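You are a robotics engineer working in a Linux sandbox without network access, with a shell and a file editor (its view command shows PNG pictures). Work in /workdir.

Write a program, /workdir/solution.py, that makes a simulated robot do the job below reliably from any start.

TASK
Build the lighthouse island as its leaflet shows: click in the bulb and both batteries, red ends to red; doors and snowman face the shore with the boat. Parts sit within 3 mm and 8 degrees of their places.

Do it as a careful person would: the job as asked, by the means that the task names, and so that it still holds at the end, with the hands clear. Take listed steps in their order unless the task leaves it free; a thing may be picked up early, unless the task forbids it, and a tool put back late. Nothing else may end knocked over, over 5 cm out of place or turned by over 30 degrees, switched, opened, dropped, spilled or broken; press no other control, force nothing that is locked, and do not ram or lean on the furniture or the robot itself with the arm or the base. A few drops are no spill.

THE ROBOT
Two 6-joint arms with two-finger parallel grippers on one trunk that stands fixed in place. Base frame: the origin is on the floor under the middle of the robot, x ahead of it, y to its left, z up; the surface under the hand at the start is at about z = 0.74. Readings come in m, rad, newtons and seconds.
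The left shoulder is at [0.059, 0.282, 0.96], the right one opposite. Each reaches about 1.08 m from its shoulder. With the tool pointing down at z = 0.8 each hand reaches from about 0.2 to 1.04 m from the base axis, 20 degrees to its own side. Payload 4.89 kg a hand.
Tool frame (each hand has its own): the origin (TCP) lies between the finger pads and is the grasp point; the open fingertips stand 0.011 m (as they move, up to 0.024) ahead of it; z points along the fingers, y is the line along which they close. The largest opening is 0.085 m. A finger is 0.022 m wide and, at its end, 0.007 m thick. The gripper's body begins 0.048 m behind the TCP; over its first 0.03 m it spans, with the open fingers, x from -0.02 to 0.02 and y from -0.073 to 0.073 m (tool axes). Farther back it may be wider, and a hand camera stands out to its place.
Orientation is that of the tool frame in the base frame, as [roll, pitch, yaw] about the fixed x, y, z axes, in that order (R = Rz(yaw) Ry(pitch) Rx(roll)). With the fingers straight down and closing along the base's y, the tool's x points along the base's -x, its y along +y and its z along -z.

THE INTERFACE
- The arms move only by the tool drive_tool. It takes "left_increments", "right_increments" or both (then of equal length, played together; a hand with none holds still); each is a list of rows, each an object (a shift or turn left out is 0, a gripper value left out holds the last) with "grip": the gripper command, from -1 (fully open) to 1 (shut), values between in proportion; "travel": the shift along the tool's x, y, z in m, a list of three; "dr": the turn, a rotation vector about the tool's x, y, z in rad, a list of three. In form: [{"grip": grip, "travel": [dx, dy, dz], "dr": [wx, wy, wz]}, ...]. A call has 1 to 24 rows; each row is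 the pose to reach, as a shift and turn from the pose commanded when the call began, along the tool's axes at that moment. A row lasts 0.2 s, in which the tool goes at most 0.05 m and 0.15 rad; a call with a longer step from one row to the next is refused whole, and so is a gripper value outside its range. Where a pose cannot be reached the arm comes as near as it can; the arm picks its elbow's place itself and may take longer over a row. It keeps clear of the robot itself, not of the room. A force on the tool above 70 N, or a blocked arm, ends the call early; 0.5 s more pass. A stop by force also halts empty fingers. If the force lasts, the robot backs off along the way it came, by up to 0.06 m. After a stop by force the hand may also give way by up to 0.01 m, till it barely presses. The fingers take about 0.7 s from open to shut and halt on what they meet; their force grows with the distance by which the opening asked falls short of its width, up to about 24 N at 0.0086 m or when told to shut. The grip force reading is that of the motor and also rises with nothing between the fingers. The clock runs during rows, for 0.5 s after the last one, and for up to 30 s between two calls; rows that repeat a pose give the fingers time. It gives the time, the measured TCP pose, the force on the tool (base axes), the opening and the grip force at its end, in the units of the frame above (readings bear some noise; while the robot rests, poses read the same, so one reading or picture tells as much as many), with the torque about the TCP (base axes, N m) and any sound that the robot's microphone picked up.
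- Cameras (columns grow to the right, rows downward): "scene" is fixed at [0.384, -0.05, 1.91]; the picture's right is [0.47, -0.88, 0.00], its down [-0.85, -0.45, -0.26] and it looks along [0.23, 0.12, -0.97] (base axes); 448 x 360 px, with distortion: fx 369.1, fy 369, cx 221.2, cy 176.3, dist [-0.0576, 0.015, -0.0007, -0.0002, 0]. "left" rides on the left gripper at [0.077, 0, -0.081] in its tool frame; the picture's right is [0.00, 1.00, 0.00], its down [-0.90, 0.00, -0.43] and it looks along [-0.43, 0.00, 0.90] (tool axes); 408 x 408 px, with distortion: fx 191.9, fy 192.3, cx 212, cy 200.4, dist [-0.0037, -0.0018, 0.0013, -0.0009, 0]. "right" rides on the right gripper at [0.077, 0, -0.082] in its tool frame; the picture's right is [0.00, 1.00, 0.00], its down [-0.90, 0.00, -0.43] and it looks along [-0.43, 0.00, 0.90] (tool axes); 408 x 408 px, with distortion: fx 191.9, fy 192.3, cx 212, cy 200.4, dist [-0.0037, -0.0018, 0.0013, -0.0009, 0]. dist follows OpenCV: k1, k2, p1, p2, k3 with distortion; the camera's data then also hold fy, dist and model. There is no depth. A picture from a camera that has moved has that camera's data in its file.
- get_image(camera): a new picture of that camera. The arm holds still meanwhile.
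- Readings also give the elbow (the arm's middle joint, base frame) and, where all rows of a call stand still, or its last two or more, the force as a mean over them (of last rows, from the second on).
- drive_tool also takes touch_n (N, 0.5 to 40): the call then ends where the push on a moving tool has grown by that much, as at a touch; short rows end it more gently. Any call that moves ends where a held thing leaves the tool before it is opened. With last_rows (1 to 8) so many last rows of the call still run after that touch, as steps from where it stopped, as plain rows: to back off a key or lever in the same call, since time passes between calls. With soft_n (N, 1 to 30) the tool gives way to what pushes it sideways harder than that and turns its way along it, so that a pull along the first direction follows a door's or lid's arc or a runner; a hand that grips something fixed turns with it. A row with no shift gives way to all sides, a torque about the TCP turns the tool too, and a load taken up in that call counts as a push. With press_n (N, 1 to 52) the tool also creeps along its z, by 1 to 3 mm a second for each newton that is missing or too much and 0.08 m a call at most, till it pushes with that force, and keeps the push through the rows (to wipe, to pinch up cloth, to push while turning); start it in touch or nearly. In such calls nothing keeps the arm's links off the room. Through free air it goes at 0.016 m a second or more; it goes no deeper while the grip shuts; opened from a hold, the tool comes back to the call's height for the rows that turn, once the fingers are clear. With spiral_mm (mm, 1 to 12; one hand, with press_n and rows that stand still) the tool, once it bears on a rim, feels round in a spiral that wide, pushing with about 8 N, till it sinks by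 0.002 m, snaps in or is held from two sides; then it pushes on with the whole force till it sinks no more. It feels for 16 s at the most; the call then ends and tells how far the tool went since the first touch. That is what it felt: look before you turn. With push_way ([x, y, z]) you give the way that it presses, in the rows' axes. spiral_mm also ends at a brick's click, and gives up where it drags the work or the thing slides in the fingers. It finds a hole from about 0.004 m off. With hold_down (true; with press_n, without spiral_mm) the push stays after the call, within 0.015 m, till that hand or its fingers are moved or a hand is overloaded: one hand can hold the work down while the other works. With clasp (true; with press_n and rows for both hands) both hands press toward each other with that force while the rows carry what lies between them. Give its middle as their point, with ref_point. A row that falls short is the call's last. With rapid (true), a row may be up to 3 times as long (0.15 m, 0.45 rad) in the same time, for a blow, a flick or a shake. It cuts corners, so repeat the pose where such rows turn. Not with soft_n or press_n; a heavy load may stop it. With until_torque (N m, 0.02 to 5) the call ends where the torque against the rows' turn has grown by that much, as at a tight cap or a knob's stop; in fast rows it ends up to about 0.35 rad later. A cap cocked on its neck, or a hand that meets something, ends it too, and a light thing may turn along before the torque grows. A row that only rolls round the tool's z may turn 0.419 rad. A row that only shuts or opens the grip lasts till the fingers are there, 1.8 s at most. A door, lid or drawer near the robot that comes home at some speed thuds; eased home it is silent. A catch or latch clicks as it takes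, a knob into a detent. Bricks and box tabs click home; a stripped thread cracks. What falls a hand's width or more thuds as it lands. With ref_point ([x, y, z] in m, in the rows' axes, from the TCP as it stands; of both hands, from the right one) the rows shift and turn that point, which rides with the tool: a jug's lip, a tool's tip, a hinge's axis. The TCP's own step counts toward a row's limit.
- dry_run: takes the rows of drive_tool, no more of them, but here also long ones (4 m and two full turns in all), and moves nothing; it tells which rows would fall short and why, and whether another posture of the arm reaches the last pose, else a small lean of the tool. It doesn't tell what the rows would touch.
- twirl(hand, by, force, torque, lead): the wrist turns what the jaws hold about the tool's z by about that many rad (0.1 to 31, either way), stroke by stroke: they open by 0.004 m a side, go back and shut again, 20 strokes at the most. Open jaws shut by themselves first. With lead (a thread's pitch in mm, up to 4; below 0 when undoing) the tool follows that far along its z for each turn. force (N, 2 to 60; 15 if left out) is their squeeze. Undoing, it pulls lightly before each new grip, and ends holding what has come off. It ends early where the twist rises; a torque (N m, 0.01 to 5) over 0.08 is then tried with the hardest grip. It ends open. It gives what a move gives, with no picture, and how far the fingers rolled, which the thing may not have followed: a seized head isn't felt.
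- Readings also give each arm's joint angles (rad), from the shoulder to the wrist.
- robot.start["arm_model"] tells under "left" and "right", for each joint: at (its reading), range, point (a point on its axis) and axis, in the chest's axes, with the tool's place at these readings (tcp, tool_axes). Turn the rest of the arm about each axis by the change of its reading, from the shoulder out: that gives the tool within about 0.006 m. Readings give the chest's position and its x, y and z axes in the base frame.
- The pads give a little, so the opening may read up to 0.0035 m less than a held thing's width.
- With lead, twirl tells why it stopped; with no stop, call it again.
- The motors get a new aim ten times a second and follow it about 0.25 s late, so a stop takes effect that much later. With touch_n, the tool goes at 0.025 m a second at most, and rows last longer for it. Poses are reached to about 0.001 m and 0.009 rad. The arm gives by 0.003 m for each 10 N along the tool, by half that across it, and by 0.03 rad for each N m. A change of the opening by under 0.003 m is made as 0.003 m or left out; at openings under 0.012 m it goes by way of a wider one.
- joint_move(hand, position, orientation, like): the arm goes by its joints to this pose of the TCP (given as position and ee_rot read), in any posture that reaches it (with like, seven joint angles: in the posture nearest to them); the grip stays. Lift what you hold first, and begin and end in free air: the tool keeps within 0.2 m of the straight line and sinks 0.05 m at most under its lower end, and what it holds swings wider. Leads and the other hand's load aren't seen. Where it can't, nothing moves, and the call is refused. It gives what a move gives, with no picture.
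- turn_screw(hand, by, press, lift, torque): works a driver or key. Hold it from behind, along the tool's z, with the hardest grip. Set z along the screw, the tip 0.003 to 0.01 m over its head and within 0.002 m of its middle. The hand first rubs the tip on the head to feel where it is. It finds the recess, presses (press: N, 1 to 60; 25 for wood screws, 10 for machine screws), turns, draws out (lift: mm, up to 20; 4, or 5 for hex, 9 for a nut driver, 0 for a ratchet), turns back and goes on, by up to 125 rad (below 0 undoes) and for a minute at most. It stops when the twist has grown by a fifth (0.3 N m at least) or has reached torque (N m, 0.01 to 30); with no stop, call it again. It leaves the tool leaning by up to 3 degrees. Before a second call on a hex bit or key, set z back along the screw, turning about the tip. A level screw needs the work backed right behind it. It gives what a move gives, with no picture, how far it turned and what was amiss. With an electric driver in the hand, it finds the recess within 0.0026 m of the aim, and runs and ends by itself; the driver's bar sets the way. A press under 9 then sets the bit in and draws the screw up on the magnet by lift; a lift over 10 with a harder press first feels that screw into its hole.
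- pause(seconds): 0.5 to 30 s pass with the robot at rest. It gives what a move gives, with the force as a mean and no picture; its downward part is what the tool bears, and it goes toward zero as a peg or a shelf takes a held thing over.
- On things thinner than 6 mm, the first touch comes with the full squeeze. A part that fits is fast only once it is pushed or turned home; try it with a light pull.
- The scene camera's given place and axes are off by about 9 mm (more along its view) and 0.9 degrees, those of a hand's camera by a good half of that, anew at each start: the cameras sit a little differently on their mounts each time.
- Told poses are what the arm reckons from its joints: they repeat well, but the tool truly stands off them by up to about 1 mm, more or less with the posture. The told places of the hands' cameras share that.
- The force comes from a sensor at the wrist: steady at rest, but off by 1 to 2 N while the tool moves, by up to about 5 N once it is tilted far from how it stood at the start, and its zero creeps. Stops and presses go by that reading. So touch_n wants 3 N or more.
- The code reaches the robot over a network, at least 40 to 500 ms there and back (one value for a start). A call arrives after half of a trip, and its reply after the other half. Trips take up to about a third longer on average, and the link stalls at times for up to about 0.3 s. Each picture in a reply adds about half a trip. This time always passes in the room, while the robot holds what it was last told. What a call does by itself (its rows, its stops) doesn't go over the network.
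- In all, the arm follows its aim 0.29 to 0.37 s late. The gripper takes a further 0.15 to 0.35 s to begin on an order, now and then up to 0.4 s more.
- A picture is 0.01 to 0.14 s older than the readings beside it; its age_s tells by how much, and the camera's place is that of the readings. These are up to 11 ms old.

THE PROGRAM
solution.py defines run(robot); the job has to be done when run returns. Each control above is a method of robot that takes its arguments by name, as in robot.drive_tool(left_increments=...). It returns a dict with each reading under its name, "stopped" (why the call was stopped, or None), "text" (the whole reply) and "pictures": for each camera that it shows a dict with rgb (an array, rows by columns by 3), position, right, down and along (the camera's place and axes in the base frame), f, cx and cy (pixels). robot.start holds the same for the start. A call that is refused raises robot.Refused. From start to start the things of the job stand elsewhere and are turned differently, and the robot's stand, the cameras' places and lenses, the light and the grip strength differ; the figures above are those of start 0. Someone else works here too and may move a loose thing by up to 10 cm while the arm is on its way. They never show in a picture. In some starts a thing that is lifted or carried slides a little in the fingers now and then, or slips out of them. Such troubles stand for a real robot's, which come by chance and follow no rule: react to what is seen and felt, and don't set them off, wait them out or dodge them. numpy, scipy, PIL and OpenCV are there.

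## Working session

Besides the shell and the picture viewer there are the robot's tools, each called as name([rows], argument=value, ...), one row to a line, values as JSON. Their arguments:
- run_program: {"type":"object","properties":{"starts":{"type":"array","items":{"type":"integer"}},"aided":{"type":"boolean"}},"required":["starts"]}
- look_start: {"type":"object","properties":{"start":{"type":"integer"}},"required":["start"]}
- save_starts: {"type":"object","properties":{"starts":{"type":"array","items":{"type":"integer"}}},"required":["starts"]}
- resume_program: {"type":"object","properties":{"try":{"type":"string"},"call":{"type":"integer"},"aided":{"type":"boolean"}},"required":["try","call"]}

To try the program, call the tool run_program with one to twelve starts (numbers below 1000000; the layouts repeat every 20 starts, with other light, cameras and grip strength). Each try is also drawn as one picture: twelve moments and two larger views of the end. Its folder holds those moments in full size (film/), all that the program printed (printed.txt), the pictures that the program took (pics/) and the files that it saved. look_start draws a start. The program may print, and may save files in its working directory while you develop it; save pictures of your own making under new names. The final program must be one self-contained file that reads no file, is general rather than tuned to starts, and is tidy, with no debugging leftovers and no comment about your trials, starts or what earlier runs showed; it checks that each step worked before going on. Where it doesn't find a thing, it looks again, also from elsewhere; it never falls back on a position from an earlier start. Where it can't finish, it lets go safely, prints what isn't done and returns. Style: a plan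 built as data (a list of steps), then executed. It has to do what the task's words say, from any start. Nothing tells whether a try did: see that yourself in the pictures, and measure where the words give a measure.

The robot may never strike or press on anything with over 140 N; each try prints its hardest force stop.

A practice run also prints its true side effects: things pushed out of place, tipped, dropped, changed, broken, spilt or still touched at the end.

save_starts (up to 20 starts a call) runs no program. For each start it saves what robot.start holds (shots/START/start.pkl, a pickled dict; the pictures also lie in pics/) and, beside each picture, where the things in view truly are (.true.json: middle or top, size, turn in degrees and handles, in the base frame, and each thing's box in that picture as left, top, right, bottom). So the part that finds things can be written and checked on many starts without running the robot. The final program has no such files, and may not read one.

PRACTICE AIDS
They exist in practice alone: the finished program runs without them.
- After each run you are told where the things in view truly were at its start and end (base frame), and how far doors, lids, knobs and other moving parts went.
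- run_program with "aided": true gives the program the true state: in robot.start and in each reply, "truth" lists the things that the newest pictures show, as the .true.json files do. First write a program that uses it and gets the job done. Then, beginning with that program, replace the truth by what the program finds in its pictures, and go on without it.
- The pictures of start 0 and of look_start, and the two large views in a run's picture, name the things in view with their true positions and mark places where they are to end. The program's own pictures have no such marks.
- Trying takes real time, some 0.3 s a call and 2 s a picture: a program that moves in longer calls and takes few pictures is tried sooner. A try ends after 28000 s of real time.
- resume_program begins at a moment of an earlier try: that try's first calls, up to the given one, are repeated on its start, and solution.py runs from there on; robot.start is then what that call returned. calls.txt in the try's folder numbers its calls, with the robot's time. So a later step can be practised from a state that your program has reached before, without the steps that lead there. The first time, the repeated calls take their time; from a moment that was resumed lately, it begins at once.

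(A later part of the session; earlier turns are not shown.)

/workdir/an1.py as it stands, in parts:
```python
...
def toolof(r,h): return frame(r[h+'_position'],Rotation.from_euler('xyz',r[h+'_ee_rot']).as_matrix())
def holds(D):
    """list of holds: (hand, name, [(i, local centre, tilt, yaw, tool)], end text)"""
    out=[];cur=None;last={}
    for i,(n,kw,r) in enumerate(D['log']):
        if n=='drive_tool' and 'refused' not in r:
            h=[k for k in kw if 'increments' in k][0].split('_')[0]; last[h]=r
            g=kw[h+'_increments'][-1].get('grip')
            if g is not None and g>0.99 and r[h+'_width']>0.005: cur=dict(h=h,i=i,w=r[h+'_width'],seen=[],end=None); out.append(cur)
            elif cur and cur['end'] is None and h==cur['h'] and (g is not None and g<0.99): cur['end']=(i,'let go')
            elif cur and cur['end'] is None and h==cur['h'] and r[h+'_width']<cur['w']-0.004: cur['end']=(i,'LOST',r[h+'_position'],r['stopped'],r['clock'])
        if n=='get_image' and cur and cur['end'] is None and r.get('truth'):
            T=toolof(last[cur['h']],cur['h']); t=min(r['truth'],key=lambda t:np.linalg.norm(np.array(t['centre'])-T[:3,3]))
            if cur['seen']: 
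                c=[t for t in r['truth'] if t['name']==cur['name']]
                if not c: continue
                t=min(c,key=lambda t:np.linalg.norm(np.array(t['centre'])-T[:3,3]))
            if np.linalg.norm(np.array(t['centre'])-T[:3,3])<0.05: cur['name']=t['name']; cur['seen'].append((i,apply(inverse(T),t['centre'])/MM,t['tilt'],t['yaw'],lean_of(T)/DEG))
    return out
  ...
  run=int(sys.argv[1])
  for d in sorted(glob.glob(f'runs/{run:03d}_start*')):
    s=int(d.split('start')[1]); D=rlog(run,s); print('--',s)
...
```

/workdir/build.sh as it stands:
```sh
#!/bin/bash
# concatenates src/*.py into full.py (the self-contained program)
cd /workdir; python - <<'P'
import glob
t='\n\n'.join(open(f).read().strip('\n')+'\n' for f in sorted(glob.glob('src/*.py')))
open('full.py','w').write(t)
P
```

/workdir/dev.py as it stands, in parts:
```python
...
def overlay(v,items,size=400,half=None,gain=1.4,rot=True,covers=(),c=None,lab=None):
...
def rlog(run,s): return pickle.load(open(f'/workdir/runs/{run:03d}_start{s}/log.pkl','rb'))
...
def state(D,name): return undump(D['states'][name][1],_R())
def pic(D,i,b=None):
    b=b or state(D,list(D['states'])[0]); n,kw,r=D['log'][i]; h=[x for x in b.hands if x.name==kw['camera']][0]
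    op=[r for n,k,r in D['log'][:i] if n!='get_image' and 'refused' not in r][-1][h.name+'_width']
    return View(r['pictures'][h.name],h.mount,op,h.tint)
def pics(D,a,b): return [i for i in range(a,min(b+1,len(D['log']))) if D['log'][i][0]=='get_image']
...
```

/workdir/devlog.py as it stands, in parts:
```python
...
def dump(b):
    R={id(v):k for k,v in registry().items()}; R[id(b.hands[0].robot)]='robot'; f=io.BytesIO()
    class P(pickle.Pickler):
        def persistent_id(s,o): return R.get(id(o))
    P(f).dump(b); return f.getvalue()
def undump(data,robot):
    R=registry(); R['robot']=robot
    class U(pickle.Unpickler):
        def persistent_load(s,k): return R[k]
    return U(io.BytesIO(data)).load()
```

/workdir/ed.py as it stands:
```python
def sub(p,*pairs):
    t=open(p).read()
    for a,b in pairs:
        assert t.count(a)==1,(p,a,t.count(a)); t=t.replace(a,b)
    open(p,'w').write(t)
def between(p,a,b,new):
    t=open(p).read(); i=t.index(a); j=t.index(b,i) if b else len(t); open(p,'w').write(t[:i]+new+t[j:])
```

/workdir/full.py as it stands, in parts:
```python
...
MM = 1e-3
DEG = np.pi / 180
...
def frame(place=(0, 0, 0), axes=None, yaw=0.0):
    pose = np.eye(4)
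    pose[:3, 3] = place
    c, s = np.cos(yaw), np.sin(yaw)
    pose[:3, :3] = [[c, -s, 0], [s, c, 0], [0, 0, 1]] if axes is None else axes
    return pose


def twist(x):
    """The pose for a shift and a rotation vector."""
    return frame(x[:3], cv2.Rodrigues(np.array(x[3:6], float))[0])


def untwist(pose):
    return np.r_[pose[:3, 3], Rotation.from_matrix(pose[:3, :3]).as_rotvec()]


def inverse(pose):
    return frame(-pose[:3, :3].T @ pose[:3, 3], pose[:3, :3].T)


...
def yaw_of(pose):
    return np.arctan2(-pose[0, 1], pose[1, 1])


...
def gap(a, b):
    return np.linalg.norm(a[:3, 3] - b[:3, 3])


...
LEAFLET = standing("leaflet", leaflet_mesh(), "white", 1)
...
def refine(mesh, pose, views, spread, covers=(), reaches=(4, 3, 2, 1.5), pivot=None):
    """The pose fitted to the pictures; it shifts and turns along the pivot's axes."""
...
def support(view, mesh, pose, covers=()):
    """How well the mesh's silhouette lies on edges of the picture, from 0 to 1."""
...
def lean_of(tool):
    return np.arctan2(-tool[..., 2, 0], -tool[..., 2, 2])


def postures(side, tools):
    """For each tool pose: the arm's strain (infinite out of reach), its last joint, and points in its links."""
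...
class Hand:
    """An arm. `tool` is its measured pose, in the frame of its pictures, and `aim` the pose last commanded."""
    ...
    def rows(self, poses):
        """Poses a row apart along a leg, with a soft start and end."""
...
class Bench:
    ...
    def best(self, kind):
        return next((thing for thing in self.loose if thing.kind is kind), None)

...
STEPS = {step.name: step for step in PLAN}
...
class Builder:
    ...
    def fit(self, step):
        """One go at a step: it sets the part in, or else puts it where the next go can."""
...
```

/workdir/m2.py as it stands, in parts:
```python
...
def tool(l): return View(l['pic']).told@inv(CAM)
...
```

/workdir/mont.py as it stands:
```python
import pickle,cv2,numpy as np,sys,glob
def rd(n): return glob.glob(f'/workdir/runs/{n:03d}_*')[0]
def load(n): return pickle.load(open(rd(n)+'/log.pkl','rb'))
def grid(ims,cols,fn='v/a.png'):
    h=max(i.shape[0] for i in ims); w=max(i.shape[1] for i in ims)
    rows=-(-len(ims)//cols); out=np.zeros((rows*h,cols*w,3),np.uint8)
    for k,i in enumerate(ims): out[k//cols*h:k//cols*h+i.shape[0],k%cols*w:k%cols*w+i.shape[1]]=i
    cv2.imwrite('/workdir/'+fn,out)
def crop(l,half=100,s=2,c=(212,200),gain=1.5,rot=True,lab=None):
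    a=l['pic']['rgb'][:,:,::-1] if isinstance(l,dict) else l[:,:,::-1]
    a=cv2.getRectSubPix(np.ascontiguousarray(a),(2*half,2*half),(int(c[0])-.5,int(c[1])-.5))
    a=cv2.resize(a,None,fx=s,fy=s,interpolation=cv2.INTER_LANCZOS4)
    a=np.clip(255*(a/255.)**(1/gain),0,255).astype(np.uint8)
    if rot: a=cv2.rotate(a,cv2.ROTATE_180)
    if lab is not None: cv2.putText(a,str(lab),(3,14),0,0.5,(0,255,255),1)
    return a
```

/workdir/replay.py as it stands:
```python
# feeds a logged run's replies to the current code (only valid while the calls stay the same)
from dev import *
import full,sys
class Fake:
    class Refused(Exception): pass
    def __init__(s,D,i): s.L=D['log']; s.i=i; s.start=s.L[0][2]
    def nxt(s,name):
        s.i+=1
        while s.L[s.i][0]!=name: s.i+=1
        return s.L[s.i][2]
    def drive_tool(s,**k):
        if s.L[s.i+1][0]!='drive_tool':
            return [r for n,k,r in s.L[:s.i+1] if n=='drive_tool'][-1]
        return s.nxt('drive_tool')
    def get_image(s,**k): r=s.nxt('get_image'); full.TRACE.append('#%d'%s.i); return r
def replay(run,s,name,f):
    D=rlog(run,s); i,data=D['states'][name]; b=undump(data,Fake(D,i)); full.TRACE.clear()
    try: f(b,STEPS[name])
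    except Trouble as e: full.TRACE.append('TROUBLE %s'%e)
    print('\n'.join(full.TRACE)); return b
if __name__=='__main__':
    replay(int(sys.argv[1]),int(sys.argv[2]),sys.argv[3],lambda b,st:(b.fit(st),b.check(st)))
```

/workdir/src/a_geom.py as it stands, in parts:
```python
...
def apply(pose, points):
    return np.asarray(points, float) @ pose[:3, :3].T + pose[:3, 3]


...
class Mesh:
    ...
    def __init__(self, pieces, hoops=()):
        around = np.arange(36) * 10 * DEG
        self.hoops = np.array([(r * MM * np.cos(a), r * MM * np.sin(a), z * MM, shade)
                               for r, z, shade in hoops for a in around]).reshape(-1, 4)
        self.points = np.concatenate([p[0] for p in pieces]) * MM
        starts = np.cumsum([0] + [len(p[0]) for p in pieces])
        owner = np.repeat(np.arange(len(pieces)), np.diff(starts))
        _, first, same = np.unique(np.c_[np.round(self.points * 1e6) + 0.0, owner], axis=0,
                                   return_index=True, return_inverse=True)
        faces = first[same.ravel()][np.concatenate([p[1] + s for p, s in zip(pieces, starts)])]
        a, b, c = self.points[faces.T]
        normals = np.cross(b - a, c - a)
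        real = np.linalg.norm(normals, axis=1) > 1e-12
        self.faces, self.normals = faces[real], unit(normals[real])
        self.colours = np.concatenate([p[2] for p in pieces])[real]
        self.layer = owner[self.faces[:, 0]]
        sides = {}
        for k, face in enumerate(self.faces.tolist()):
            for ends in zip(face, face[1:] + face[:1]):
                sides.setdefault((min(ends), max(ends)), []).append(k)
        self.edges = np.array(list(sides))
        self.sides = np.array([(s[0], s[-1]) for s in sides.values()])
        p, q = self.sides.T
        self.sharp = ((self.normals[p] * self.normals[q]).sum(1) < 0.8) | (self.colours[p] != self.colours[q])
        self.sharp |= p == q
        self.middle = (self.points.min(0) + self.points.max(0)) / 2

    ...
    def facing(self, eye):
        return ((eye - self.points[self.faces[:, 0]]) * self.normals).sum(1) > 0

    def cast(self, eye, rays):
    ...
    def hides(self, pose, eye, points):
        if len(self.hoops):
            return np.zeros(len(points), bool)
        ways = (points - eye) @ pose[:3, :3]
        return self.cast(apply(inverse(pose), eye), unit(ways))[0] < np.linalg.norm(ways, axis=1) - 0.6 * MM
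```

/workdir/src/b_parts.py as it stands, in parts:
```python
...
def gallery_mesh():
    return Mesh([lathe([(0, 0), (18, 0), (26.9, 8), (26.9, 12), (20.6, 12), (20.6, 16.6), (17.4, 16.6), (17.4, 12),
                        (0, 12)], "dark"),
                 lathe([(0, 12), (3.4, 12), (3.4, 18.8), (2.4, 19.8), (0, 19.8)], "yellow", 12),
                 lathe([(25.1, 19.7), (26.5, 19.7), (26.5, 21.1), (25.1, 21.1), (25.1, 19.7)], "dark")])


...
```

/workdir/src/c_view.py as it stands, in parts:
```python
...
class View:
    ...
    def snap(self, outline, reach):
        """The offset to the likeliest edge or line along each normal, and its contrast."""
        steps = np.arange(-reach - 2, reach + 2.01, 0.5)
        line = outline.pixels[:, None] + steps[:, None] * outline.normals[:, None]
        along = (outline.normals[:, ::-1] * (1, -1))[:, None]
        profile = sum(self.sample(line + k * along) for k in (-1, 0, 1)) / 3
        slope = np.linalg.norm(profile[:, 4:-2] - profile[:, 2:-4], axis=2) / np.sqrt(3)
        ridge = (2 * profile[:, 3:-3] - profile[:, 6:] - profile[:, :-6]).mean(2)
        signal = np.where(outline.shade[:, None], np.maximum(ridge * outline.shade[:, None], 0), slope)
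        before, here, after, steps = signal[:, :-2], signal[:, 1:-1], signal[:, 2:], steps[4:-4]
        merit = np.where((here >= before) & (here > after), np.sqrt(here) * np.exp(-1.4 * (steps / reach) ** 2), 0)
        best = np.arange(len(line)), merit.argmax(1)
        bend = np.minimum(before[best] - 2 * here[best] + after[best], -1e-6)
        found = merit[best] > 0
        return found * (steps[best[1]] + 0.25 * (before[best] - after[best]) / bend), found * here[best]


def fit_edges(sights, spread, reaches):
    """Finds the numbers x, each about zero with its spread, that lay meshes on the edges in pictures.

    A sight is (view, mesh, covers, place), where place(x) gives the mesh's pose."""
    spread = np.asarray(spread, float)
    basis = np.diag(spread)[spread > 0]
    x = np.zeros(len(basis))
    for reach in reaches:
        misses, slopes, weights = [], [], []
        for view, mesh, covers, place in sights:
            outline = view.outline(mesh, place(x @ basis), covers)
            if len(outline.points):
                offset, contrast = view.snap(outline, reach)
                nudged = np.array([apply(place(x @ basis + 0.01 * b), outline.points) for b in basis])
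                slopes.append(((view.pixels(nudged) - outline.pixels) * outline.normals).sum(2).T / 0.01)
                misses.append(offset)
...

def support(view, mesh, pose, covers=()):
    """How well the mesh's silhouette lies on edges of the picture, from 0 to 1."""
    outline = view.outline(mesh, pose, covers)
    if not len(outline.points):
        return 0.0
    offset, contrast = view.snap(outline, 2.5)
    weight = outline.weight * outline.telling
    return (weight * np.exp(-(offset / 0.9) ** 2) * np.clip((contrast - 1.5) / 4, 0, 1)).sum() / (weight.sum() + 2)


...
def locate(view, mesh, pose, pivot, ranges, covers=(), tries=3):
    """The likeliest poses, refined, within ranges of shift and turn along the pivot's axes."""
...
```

View /workdir/v/a.png

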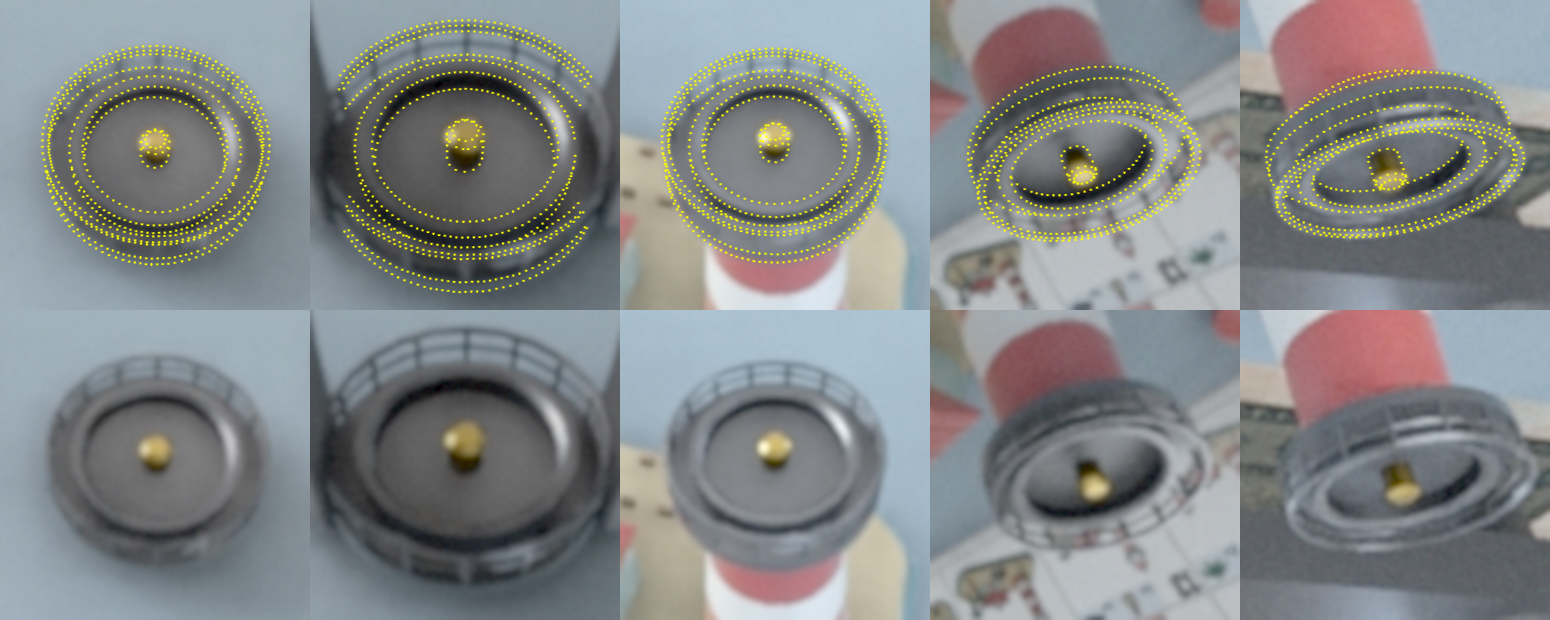

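```bash
cd /workdir && grep -h "leaflet score" runs/016_start*/trace.txt | tr '\n' ' '; python - <<'P'
from replay import *
ims=[]
for s in (8,0,4,5,6,7,9,10,11,12):
    D=rlog(16,s); b=state(D,'back battery'); i=pics(D,0,10)[1]; v=pic(D,i)
    print(s,b.bench.leaflet[:2,3],yaw_of(b.bench.leaflet)/DEG,support(v,LEAFLET.mesh,b.bench.leaflet))
    ims.append(overlay(v,[(LEAFLET.mesh,b.bench.leaflet)],size=310,half=150,c=np.array([180,240]),lab=s))
grid(ims,5)
P
```

```text
leaflet score 0.49 leaflet score 0.51 leaflet score 0.53 leaflet score 0.48 leaflet score 0.46 leaflet score 0.48 leaflet score 0.47 leaflet score 0.46 leaflet score 0.48 leaflet score 0.51 8 [0.777 0.065] -4.940042752372963 0.3807153251693559
0 [0.931 0.058] -0.8896427966694435 0.5074547162453276
4 [ 0.944 -0.024] 0.8579327277829335 0.7276168176460843
5 [ 0.905 -0.131] -1.9157338075661114 0.8414466326823665
6 [ 0.901 -0.074] -5.019564182906871 0.5770178718991967
7 [ 0.823 -0.059] 0.25519354357900126 0.7293354357059896
9 [0.934 0.078] -1.2439991745445245 0.4960334999733117
10 [ 0.888 -0.04 ] -7.147479222068426 0.47068170813905497
11 [ 0.909 -0.045] -2.211708903239321 0.6210643451159787
12 [0.883 0.008] 0.41911372331016394 0.6238288438342758
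```

View /workdir/v/a.png

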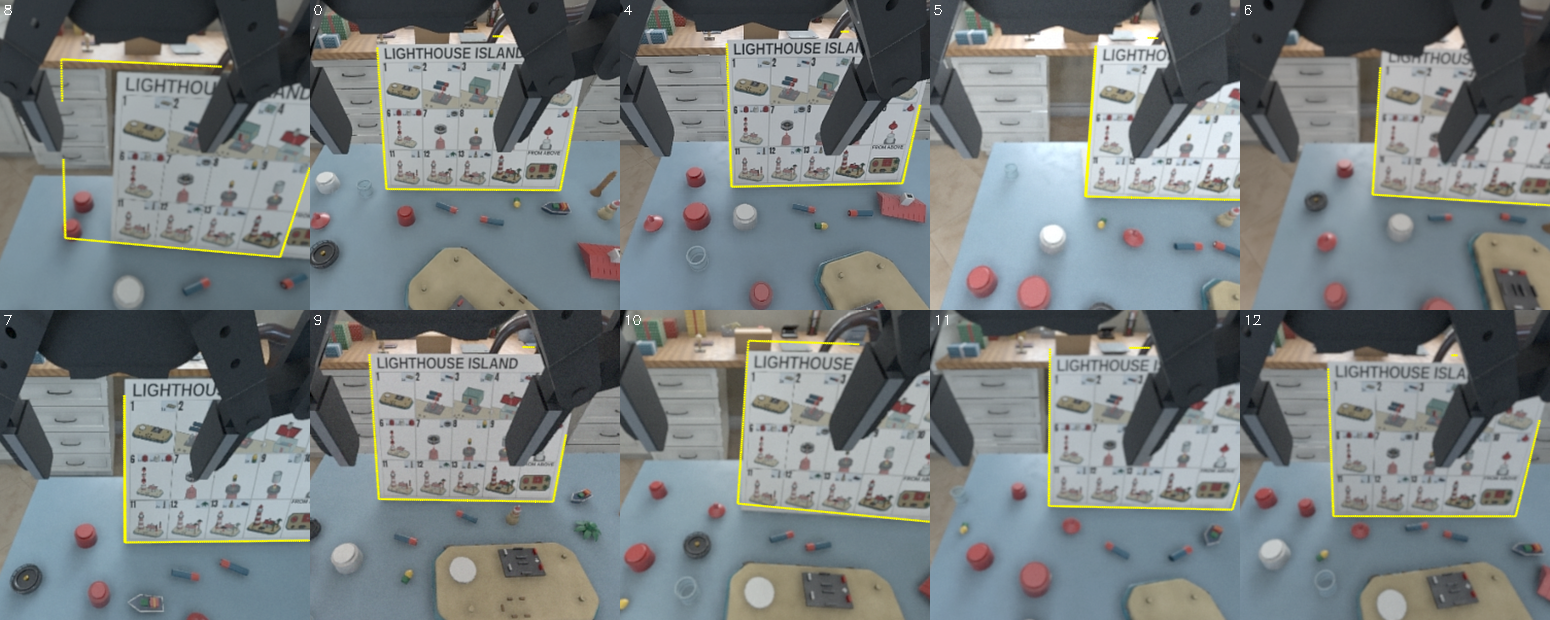

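```bash
cd /workdir && cat c1.log c2.log; ls holds*; python - <<'P'
from replay import *
import time
for s in (8,0,4,5,6,7,9,10,11,12):
    D=rlog(16,s); b=state(D,'back battery'); V=[pic(D,i) for i in pics(D,0,10)[:3]]; t=time.time()
    F=[refine(LEAFLET.mesh,b.bench.leaflet@frame((x,y,0)),V,(0.02,0.02,0,0,0,0.1),reaches=(8,6,4,3,2)) for x in (-0.015,0.015) for y in np.arange(-6,7)*0.02]
    S=np.array([np.mean([support(v,LEAFLET.mesh,f) for v in V]) for f in F]); k=S.argmax()
    other=[sc for f,sc in zip(F,S) if gap(f,F[k])>0.01]
    print(s,untwist(inverse(b.bench.leaflet)@F[k])[[0,1,5]]/(MM,MM,DEG),S[k].round(2),max(other).round(2),round(time.time()-t,1))
D=rlog(16,6); i,data=D['states']['bulb']; b=undump(data,Fake(D,i))
def tr(self,goal,relief,opening=None):
    try: return orig(self,goal,relief,opening)
    except Trouble as e:
        print(self.aim[:3,3],yaw_of(self.aim)/DEG,lean_of(self.aim)/DEG,'->',goal[:3,3],yaw_of(goal)/DEG,lean_of(goal)/DEG,postures(self.side,np.array([self.aim,goal]))[:2]); raise
orig=Hand.travel; Hand.travel=tr
try: b.fit(STEPS['bulb'])
except Trouble as e: print(e)
P
```

```text
holds_16_0.pkl
holds_16_4.pkl
8 [  0.136 -91.192   0.064] 0.53 0.53 0.8
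0 [14.938  1.261 -0.403] 0.6 0.6 0.6
4 [-0.002 -0.006  0.001] 0.72 0.62 0.6
5 [-0.002 -0.01  -0.005] 0.68 0.66 0.6
6 [ -2.788 -86.672  -0.781] 0.52 0.46 0.6
7 [14.036  1.271 -0.9  ] 0.68 0.61 0.6
9 [13.949 -0.356 -0.135] 0.7 0.63 0.6
10 [-7.811 -8.433  2.951] 0.6 0.53 0.8
11 [  0.019 -93.174   0.129] 0.6 0.56 0.6
12 [-0.004 -0.001 -0.002] 0.66 0.58 0.6
[ 0.621 -0.174  0.899] -20.45992119023551 -80.22273843556964 -> [ 0.645 -0.109  0.869] -20.459911283366353 -80.21052440816652 (array([0.   , 0.969]), array([0.073, 0.09 ]))
the right hand has no way there
```

```bash
cd /workdir && cat > an2.py <<'E'
from dev import *
from an1 import toolof
import sys,collections
run=int(sys.argv[1]); rows=[]; texts=collections.Counter()
for d in sorted(glob.glob(f'runs/{run:03d}_start*')):
    s=int(d.split('start')[1]); D=rlog(run,s); cmd={h:toolof(D['log'][0][2],h) for h in ('left','right')}; prev={h:np.zeros(6) for h in cmd}
    for i,(n,kw,r) in enumerate(D['log']):
        if n!='drive_tool' or 'refused' in r: continue
        h=[k for k in kw if 'increments' in k][0].split('_')[0]; x=kw[h+'_increments'][-1]
        goal=cmd[h]@twist(x['travel']+x['dr']); T=toolof(r,h); miss=np.r_[(T-goal)[:3,3]/MM,untwist(inverse(goal)@T)[3:]/DEG]
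        extra=r['text'].split('chest axes')[1].split('\n',1)[1:] 
        import re
        texts[re.sub(r'[\d.]+','N',' '.join(extra))[:200]]+=1
        if r['stopped'] or 'press_n' in kw: cmd[h]=T; prev[h]=np.zeros(6); continue
        rows.append((s,i,len(kw[h+'_increments']),'touch_n' in kw,miss,prev[h],T[:3,3],' '.join(extra)[:80]))
        cmd[h]=goal@twist(0.2*untwist(inverse(goal)@T)) if abs(miss[:3]).max()<8 else T; prev[h]=miss
M=np.array([r[4] for r in rows]); print(len(M),M.std(0),np.percentile(abs(M[:,:3]).max(1),[50,90,97,99]))
for r in rows:
    if abs(r[4][:3]).max()>2.0 and abs(r[5][:3]).max()<1.5: print(r[0],r[1],r[2],r[3],r[4].round(1),r[6].round(2),r[7])
for t,c in texts.most_common(): print(c,repr(t))
E
python an2.py 16 | cut -c1-220 | tail -52
```

```text
10 354 13 True [-0.3 -0.2  2.7  0.2 -0.1  0.1] [0.64 0.14 0.81] 
10 372 13 True [-0.1 -0.6  2.2 -0.1 -0.  -0. ] [0.64 0.06 0.8 ] 
11 74 2 False [-0.2  0.2 -4.7 -0.1  0.  -0.3] [0.62 0.   0.83] 
11 103 2 False [-0.1  0.3 -4.2  0.3 -0.1  0.1] [ 0.62 -0.03  0.83] 
11 129 13 True [ 0.2  0.   2.1 -0.1  0.  -0.2] [ 0.62 -0.01  0.85] 
11 223 14 False [-0.8  2.2  1.8 -0.2 -0.  -0.2] [0.84 0.36 0.8 ] 
11 246 13 False [-2.   0.6 -0.5 -0.2  0.2  0. ] [ 0.47 -0.13  0.93] 
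12 67 2 False [-1.  -0.4 -5.4  0.2  0.1 -0.3] [0.72 0.01 0.83] 
12 88 2 False [-0.5  0.4 -5.4 -0.  -0.1 -0.1] [0.7  0.   0.83] 
12 107 13 True [-0.2 -0.2  2.2 -0.   0.   0.1] [0.71 0.01 0.8 ] 
12 120 13 True [ 0.2  0.1  2.2 -0.  -0.   0. ] [0.71 0.   0.85] 
12 194 13 True [ 0.9 -0.6  2.3 -0.2 -0.1  0.3] [0.69 0.11 0.9 ] 
12 223 12 True [-0.3 -0.   2.1 -0.1  0.3  0. ] [0.67 0.13 0.94] 
4 66 2 False [-0.2 -0.8 -5.1 -0.2  0.3 -0.3] [ 0.63 -0.02  0.83] 
4 86 2 False [ 0.  -0.6 -5.6 -0.  -0.   0.1] [ 0.64 -0.05  0.83] 
4 225 2 False [-1.2 -0.6 -9.1 -0.2  0.2 -0. ] [ 0.54 -0.07  0.97] 
4 254 13 True [ 0.3 -0.4  2.2 -0.1  0.   0.1] [ 0.54 -0.07  0.98] 
4 294 13 True [ 0.1 -0.4  2.5 -0.   0.1 -0.1] [ 0.72 -0.    0.87] 
4 307 13 True [ 0.6  0.1  2.8 -0.2 -0.2  0.3] [ 0.73 -0.07  0.87] 
4 343 13 True [ 0.  -0.2  2.3  0.  -0.  -0. ] [ 0.63 -0.11  0.8 ] 
5 84 2 False [ 0.1 -0.6 -4.8  0.4  0.   0.3] [ 0.59 -0.01  0.83] 
5 104 2 False [-0.6 -0.4 -3.7  0.3  0.2 -0.3] [ 0.58 -0.04  0.83] 
5 309 2 False [-0.7  0.4 -9.9 -0.3  0.5  0.4] [ 0.48 -0.    0.97] 
5 333 13 True [-0.1 -0.2  2.2  0.1 -0.1  0.2] [ 0.48 -0.    0.98] 
5 347 13 True [-0.1 -0.1  2.6  0.  -0.2 -0.2] [ 0.67 -0.04  0.83] 
5 360 13 True [-0.2 -0.4  2.9 -0.1 -0.  -0.1] [ 0.64 -0.11  0.83] 
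5 411 13 True [ 0.5  0.5  2.2 -0.  -0.  -0.1] [ 0.46 -0.07  0.81] 
6 72 2 False [-0.7  0.4 -5.  -0.3 -0.2 -0.2] [ 0.7  -0.07  0.83] 
6 98 2 False [-0.3 -0.5 -4.9  0.4  0.3  0.1] [ 0.69 -0.1   0.83] 
6 181 13 True [ 0.1  0.1  2.2  0.1 -0.1  0. ] [ 0.58 -0.08  0.84] 
6 222 13 True [-0.2 -0.2  2.1 -0.3 -0.1  0.1] [ 0.59 -0.09  0.92] 
7 66 2 False [-0.4 -0.3 -5.2 -0.1  0.  -0.1] [0.48 0.05 0.83] 
7 86 2 False [ 0.8 -0.4 -4.4  0.1 -0.1  0.1] [0.49 0.02 0.83] 
7 187 13 True [ 0.1  0.3  2.4  0.1 -0.  -0. ] [ 0.38 -0.    0.9 ] 
7 200 13 True [-0.5 -0.1  2.1  0.1  0.   0.1] [ 0.38 -0.    0.92] 
8 69 2 False [-1.3  0.  -4.8  0.  -0.  -0.2] [ 0.62 -0.06  0.83] 
8 96 2 False [-1.2 -0.7 -4.4  0.   0.2  0. ] [ 0.59 -0.06  0.83] 
8 187 14 False [-1.4  1.  -2.   0.1 -0.  -0.3] [ 0.62 -0.15  0.88] 
8 210 13 True [ 0.3  0.   2.3 -0.2 -0.  -0.1] [ 0.61 -0.15  0.87] 
8 258 14 False [-2.7  1.5 -0.1  0.1 -0.3 -0. ] [ 0.36 -0.52  1.03] 
9 66 2 False [-0.8  0.  -5.9  0.3 -0.1 -0.2] [0.78 0.   0.83] 
9 78 10 True [-0.1  0.5  2.4 -0.1 -0.1  0. ] [ 0.75 -0.    0.8 ] 
9 87 2 False [-0.9  0.4 -6.   0.1  0.1 -0. ] [0.75 0.   0.83] 
9 238 1 False [ 1.9 -0.1  4.2  0.2  0.1 -0. ] [0.52 0.14 0.77] 
9 259 24 False [-2.3  1.1 -0.8 -0.1  0.1  0.4] [ 0.37 -0.48  1.01] 
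1939 ''
125 "stopped in row N (left hand): the force on the tool changed by as much as was asked; the commanded pose now lies on the row's line, as far along as the tool got"
78 "stopped in row N (right hand): the force on the tool changed by as much as was asked; the commanded pose now lies on the row's line, as far along as the tool got"
23 'heard: snap'
2 'stopped in row N (right hand): the held thing left the tool; the commanded pose is now the measured one'
2 'heard: thud\nstopped in row N (left hand): the held thing left the tool; the commanded pose is now the measured one'
2 'stopped in row N (left hand): the held thing left the tool; the commanded pose is now the measured one'
```

```bash
cd /workdir && python - <<'P'
from ed import *
sub('src/a_geom.py',('''        return ((eye - self.points[self.faces[:, 0]]) * self.normals).sum(1) > 0
''','''        """Which faces the eye has the front of; glass is looked through."""
        return (((eye - self.points[self.faces[:, 0]]) * self.normals).sum(1) > 0) & self.opaque
'''),
('''        self.layer = owner[self.faces[:, 0]]
''','''        self.opaque = self.colours != "glass"
'''),
('''        if len(self.hoops):
            return np.zeros(len(points), bool)
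''',''))
sub('src/b_parts.py',('''(25.1, 21.1), (25.1, 19.7)], "dark")])''','''(25.1, 21.1), (25.1, 19.7)], "glass")])'''))
sub('src/c_view.py',('''def support(view, mesh, pose, covers=()):
    """How well the mesh's silhouette lies on edges of the picture, from 0 to 1."""
    outline = view.outline(mesh, pose, covers)
    if not len(outline.points):
        return 0.0
    offset, contrast = view.snap(outline, 2.5)
    weight = outline.weight * outline.telling
    return (weight * np.exp(-(offset / 0.9) ** 2) * np.clip((contrast - 1.5) / 4, 0, 1)).sum() / (weight.sum() + 2)
''','''def support(view, mesh, pose, covers=()):
    """How well the mesh's silhouette lies on edges of the picture, from 0 to 1."""
    return view.agreement(view.outline(mesh, pose, covers))
'''),
('''        return found * (steps[best[1]] + 0.25 * (before[best] - after[best]) / bend), found * here[best]
''','''        return found * (steps[best[1]] + 0.25 * (before[best] - after[best]) / bend), found * here[best]

    def agreement(self, outline):
        if not len(outline.points):
            return 0.0
        offset, contrast = self.snap(outline, 2.5)
        weight = outline.weight * outline.telling
        return weight @ (np.exp(-(offset / 0.9) ** 2) * np.clip((contrast - 1.5) / 4, 0, 1)) / (weight.sum() + 2)

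    def traced(self, mesh, pose):
        """The outline moved onto the edges that the picture has; a thing that keeps its place in the hand keeps them."""
        outline = self.outline(mesh, pose)
        if not len(outline.points):
            return outline
        offset, contrast = self.snap(outline, 2.5)
        return outline._replace(pixels=outline.pixels + offset[:, None] * outline.normals,
                                weight=outline.weight * np.clip((contrast - 1.5) / 4, 0, 1))
'''))
P
./build.sh; cat > t22.py <<'E'
from dev import *
H=pickle.load(open('holds_16_0.pkl','rb'))+pickle.load(open('holds_16_4.pkl','rb'))
K={k.name:k for k in vars(__import__('full')).values() if isinstance(k,Kind)}
out=[];D=None;s0=None
for h in H:
    if h['s']!=s0: s0=h['s']; D=rlog(16,s0); b=state(D,'back battery')
    ref,view=pic(D,h['ref'],b),pic(D,h['i'],b); mesh=K[h['kind']].mesh
    o=ref.traced(mesh,ref.tool@h['pose']); due=view.tool@h['pose']
    pivot=frame(apply(view.tool,(0,0,0.012)),yaw=yaw_of(view.tool)); ch=lambda p: untwist(inverse(pivot)@p@inverse(due)@pivot)[[0,2,4]]/(MM,MM,DEG)
    rel=view.agreement(o); ab=support(view,mesh,due)
    A=max(((support(view,mesh,p),ch(p)) for p in locate(view,mesh,due,pivot,(0.0005,0,0.012,0,0,0))),key=lambda x:x[0])
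    B=max(((support(view,mesh,p),ch(p)) for p in locate(view,mesh,due,pivot,(0.006,0,0.012,0,0.5,0))),key=lambda x:x[0])
    out.append((h,rel,ab,A,B))
pickle.dump(out,open('t22.pkl','wb'))
import collections
R=collections.defaultdict(list)
for h,rel,ab,A,B in out:
    R[h['kind']].append(rel)
    if max(A[0],B[0])>max(rel,ab)+0.1: print(h['s'],h['i'],h['kind'],'rel %.2f abs %.2f'%(rel,ab),'%.2f'%A[0],A[1].round(1),'%.2f'%B[0],B[1].round(1))
for k,v in R.items(): print(k,len(v),np.percentile(v,[0,10,50]).round(2))
E
time python t22.py
```

```text
5 205 narrow ring rel 0.19 abs 0.21 0.86 [ 0.1 -6.1  0. ] 0.86 [ 0.1 -6.2  0.1]
5 208 narrow ring rel 0.19 abs 0.22 0.86 [ 0.1 -6.1 -0. ] 0.86 [ 0.1 -6.2  0.1]
5 246 bulb rel 0.65 abs 0.59 0.63 [-0.5 -0.7 -0. ] 0.80 [-6.  -6.4 -3.5]
5 249 bulb rel 0.51 abs 0.43 0.51 [0.5 1.  0. ] 0.65 [-4.1 -1.2 13.7]
5 251 bulb rel 0.68 abs 0.63 0.72 [ 0.5 -0.1 -0. ] 0.81 [ 4.7 -4.6 -3.7]
5 263 bulb rel 0.66 abs 0.65 0.63 [-0.5 -0.8  0. ] 0.77 [-6.4 -7.2 -3. ]
5 268 bulb rel 0.65 abs 0.57 0.62 [ 0.5 -0.3 -0. ] 0.81 [ 5.7 -5.5 -3.8]
5 285 bulb rel 0.71 abs 0.59 0.60 [0. 0. 0.] 0.81 [ 4.3 -3.7 -1.8]
5 300 bulb rel 0.48 abs 0.45 0.50 [-0.   9.9  0. ] 0.63 [-6.2 -3.3 12.5]
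5 409 snowman rel 0.20 abs 0.21 0.59 [-0.   3.9 -0. ] 0.67 [-0.9  4.6  0.1]
5 412 snowman rel 0.22 abs 0.21 0.64 [-0.   3.9 -0. ] 0.68 [-1.2  4.8  0.1]
7 75 battery rel 0.79 abs 0.77 0.86 [ 0.5 -1.2  0. ] 0.90 [ 1.1 -2.2 -1.1]
7 234 bulb rel 0.63 abs 0.60 0.66 [-0.5 -0.8 -0. ] 0.80 [-6.1 -6.1 -3.2]
7 260 bulb rel 0.66 abs 0.62 0.69 [ 0.5 -0.2  0. ] 0.80 [ 4.9 -5.5 -3.8]
7 280 bulb rel 0.68 abs 0.63 0.66 [0.  0.1 0. ] 0.81 [ 4.1 -4.2 -2.8]
7 314 bulb rel 0.67 abs 0.57 0.67 [-0.5 -0.8  0. ] 0.84 [-6.  -5.9 -3.4]
9 254 bulb rel 0.35 abs 0.38 0.45 [-0.5 -0.2  0. ] 0.73 [ -2.9  -2.2 -10. ]
9 256 bulb rel 0.45 abs 0.45 0.48 [ 0.5 -0.9 -0. ] 0.71 [ 2.5 -0.1  4.1]
9 273 bulb rel 0.57 abs 0.59 0.61 [-0.5 -1.2  0. ] 0.72 [-6.1 -9.7 -3.4]
9 276 bulb rel 0.55 abs 0.50 0.61 [-0.5 13.3  0. ] 0.68 [ 6.9  3.1 25.1]
12 56 battery rel 0.71 abs 0.64 0.72 [ 0.5 -0.8  0. ] 0.81 [ 1.5 -2.7 -2.1]
12 77 battery rel 0.60 abs 0.60 0.73 [ 0.5 -0.  -0. ] 0.75 [ 2.7 -3.6 10.1]
12 221 bulb rel 0.57 abs 0.59 0.64 [-0.5 -0.4 -0. ] 0.73 [-6.3 -9.7 -2. ]
12 224 bulb rel 0.41 abs 0.38 0.57 [-0.5 11.8 -0. ] 0.68 [ 2.2 -3.4 22.9]
4 213 bulb rel 0.58 abs 0.58 0.64 [-0.5 -1.2 -0. ] 0.77 [-6.2 -8.1 -4.1]
6 87 battery rel 0.56 abs 0.46 0.66 [ 0.5  0.  -0. ] 0.71 [0.4 0.9 1.7]
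6 167 wide ring rel 0.61 abs 0.67 0.72 [-0.4  0.4 -0. ] 0.78 [-0.3 -0.1  0.4]
6 240 bulb rel 0.50 abs 0.46 0.60 [ 0.5 -0.  -0. ] 0.82 [ 5.5 -4.7 -3. ]
6 252 bulb rel 0.61 abs 0.54 0.57 [ 0.5 -0.4 -0. ] 0.84 [ 6.  -5.2 -2.2]
6 264 bulb rel 0.58 abs 0.51 0.50 [-0.5  0.4  0. ] 0.83 [ 5.6 -4.5 -1.7]
6 276 bulb rel 0.60 abs 0.53 0.56 [ 0.5 -0.3 -0. ] 0.83 [ 6.  -4.9 -2.1]
6 288 bulb rel 0.60 abs 0.52 0.53 [ 0. -0.  0.] 0.82 [ 5.3 -4.3 -1.4]
8 55 battery rel 0.49 abs 0.47 0.51 [ 0.5 -8.2 -0. ] 0.83 [ 3.  -4.5 -2.7]
8 79 battery rel 0.70 abs 0.50 0.57 [ 0.5 -0.7  0. ] 0.80 [ 2.6 -3.7 -2.1]
10 76 battery rel 0.70 abs 0.58 0.65 [ 0.5 -0.9  0. ] 0.83 [ 1.3 -0.8  2. ]
10 227 bulb rel 0.48 abs 0.46 0.49 [ 0.5  1.1 -0. ] 0.75 [ 5.   1.4 21.5]
10 229 bulb rel 0.52 abs 0.56 0.57 [ 0.5 -0.1  0. ] 0.70 [ 5.4 -0.7 -1.1]
battery 54 [0.49 0.6  0.72]
cottage 20 [0.71 0.74 0.79]
roof 20 [0.74 0.75 0.82]
widest ring 20 [0.76 0.8  0.85]
wide ring 20 [0.61 0.69 0.81]
medium ring 18 [0.7  0.72 0.86]
narrow ring 18 [0.19 0.57 0.82]
narrowest ring 18 [0.68 0.74 0.84]
gallery 18 [0.57 0.68 0.82]
bulb 44 [0.35 0.49 0.65]
pane 72 [0.67 0.7  0.74]
dome 8 [0.6  0.63 0.76]
palm trunk 20 [0.63 0.76 0.84]
palm crown 20 [0.72 0.78 0.84]
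snowman 10 [0.2  0.22 0.72]
boat 10 [0.71 0.72 0.75]
real	1m1.139s
user	1m13.139s
sys	0m0.781s
```

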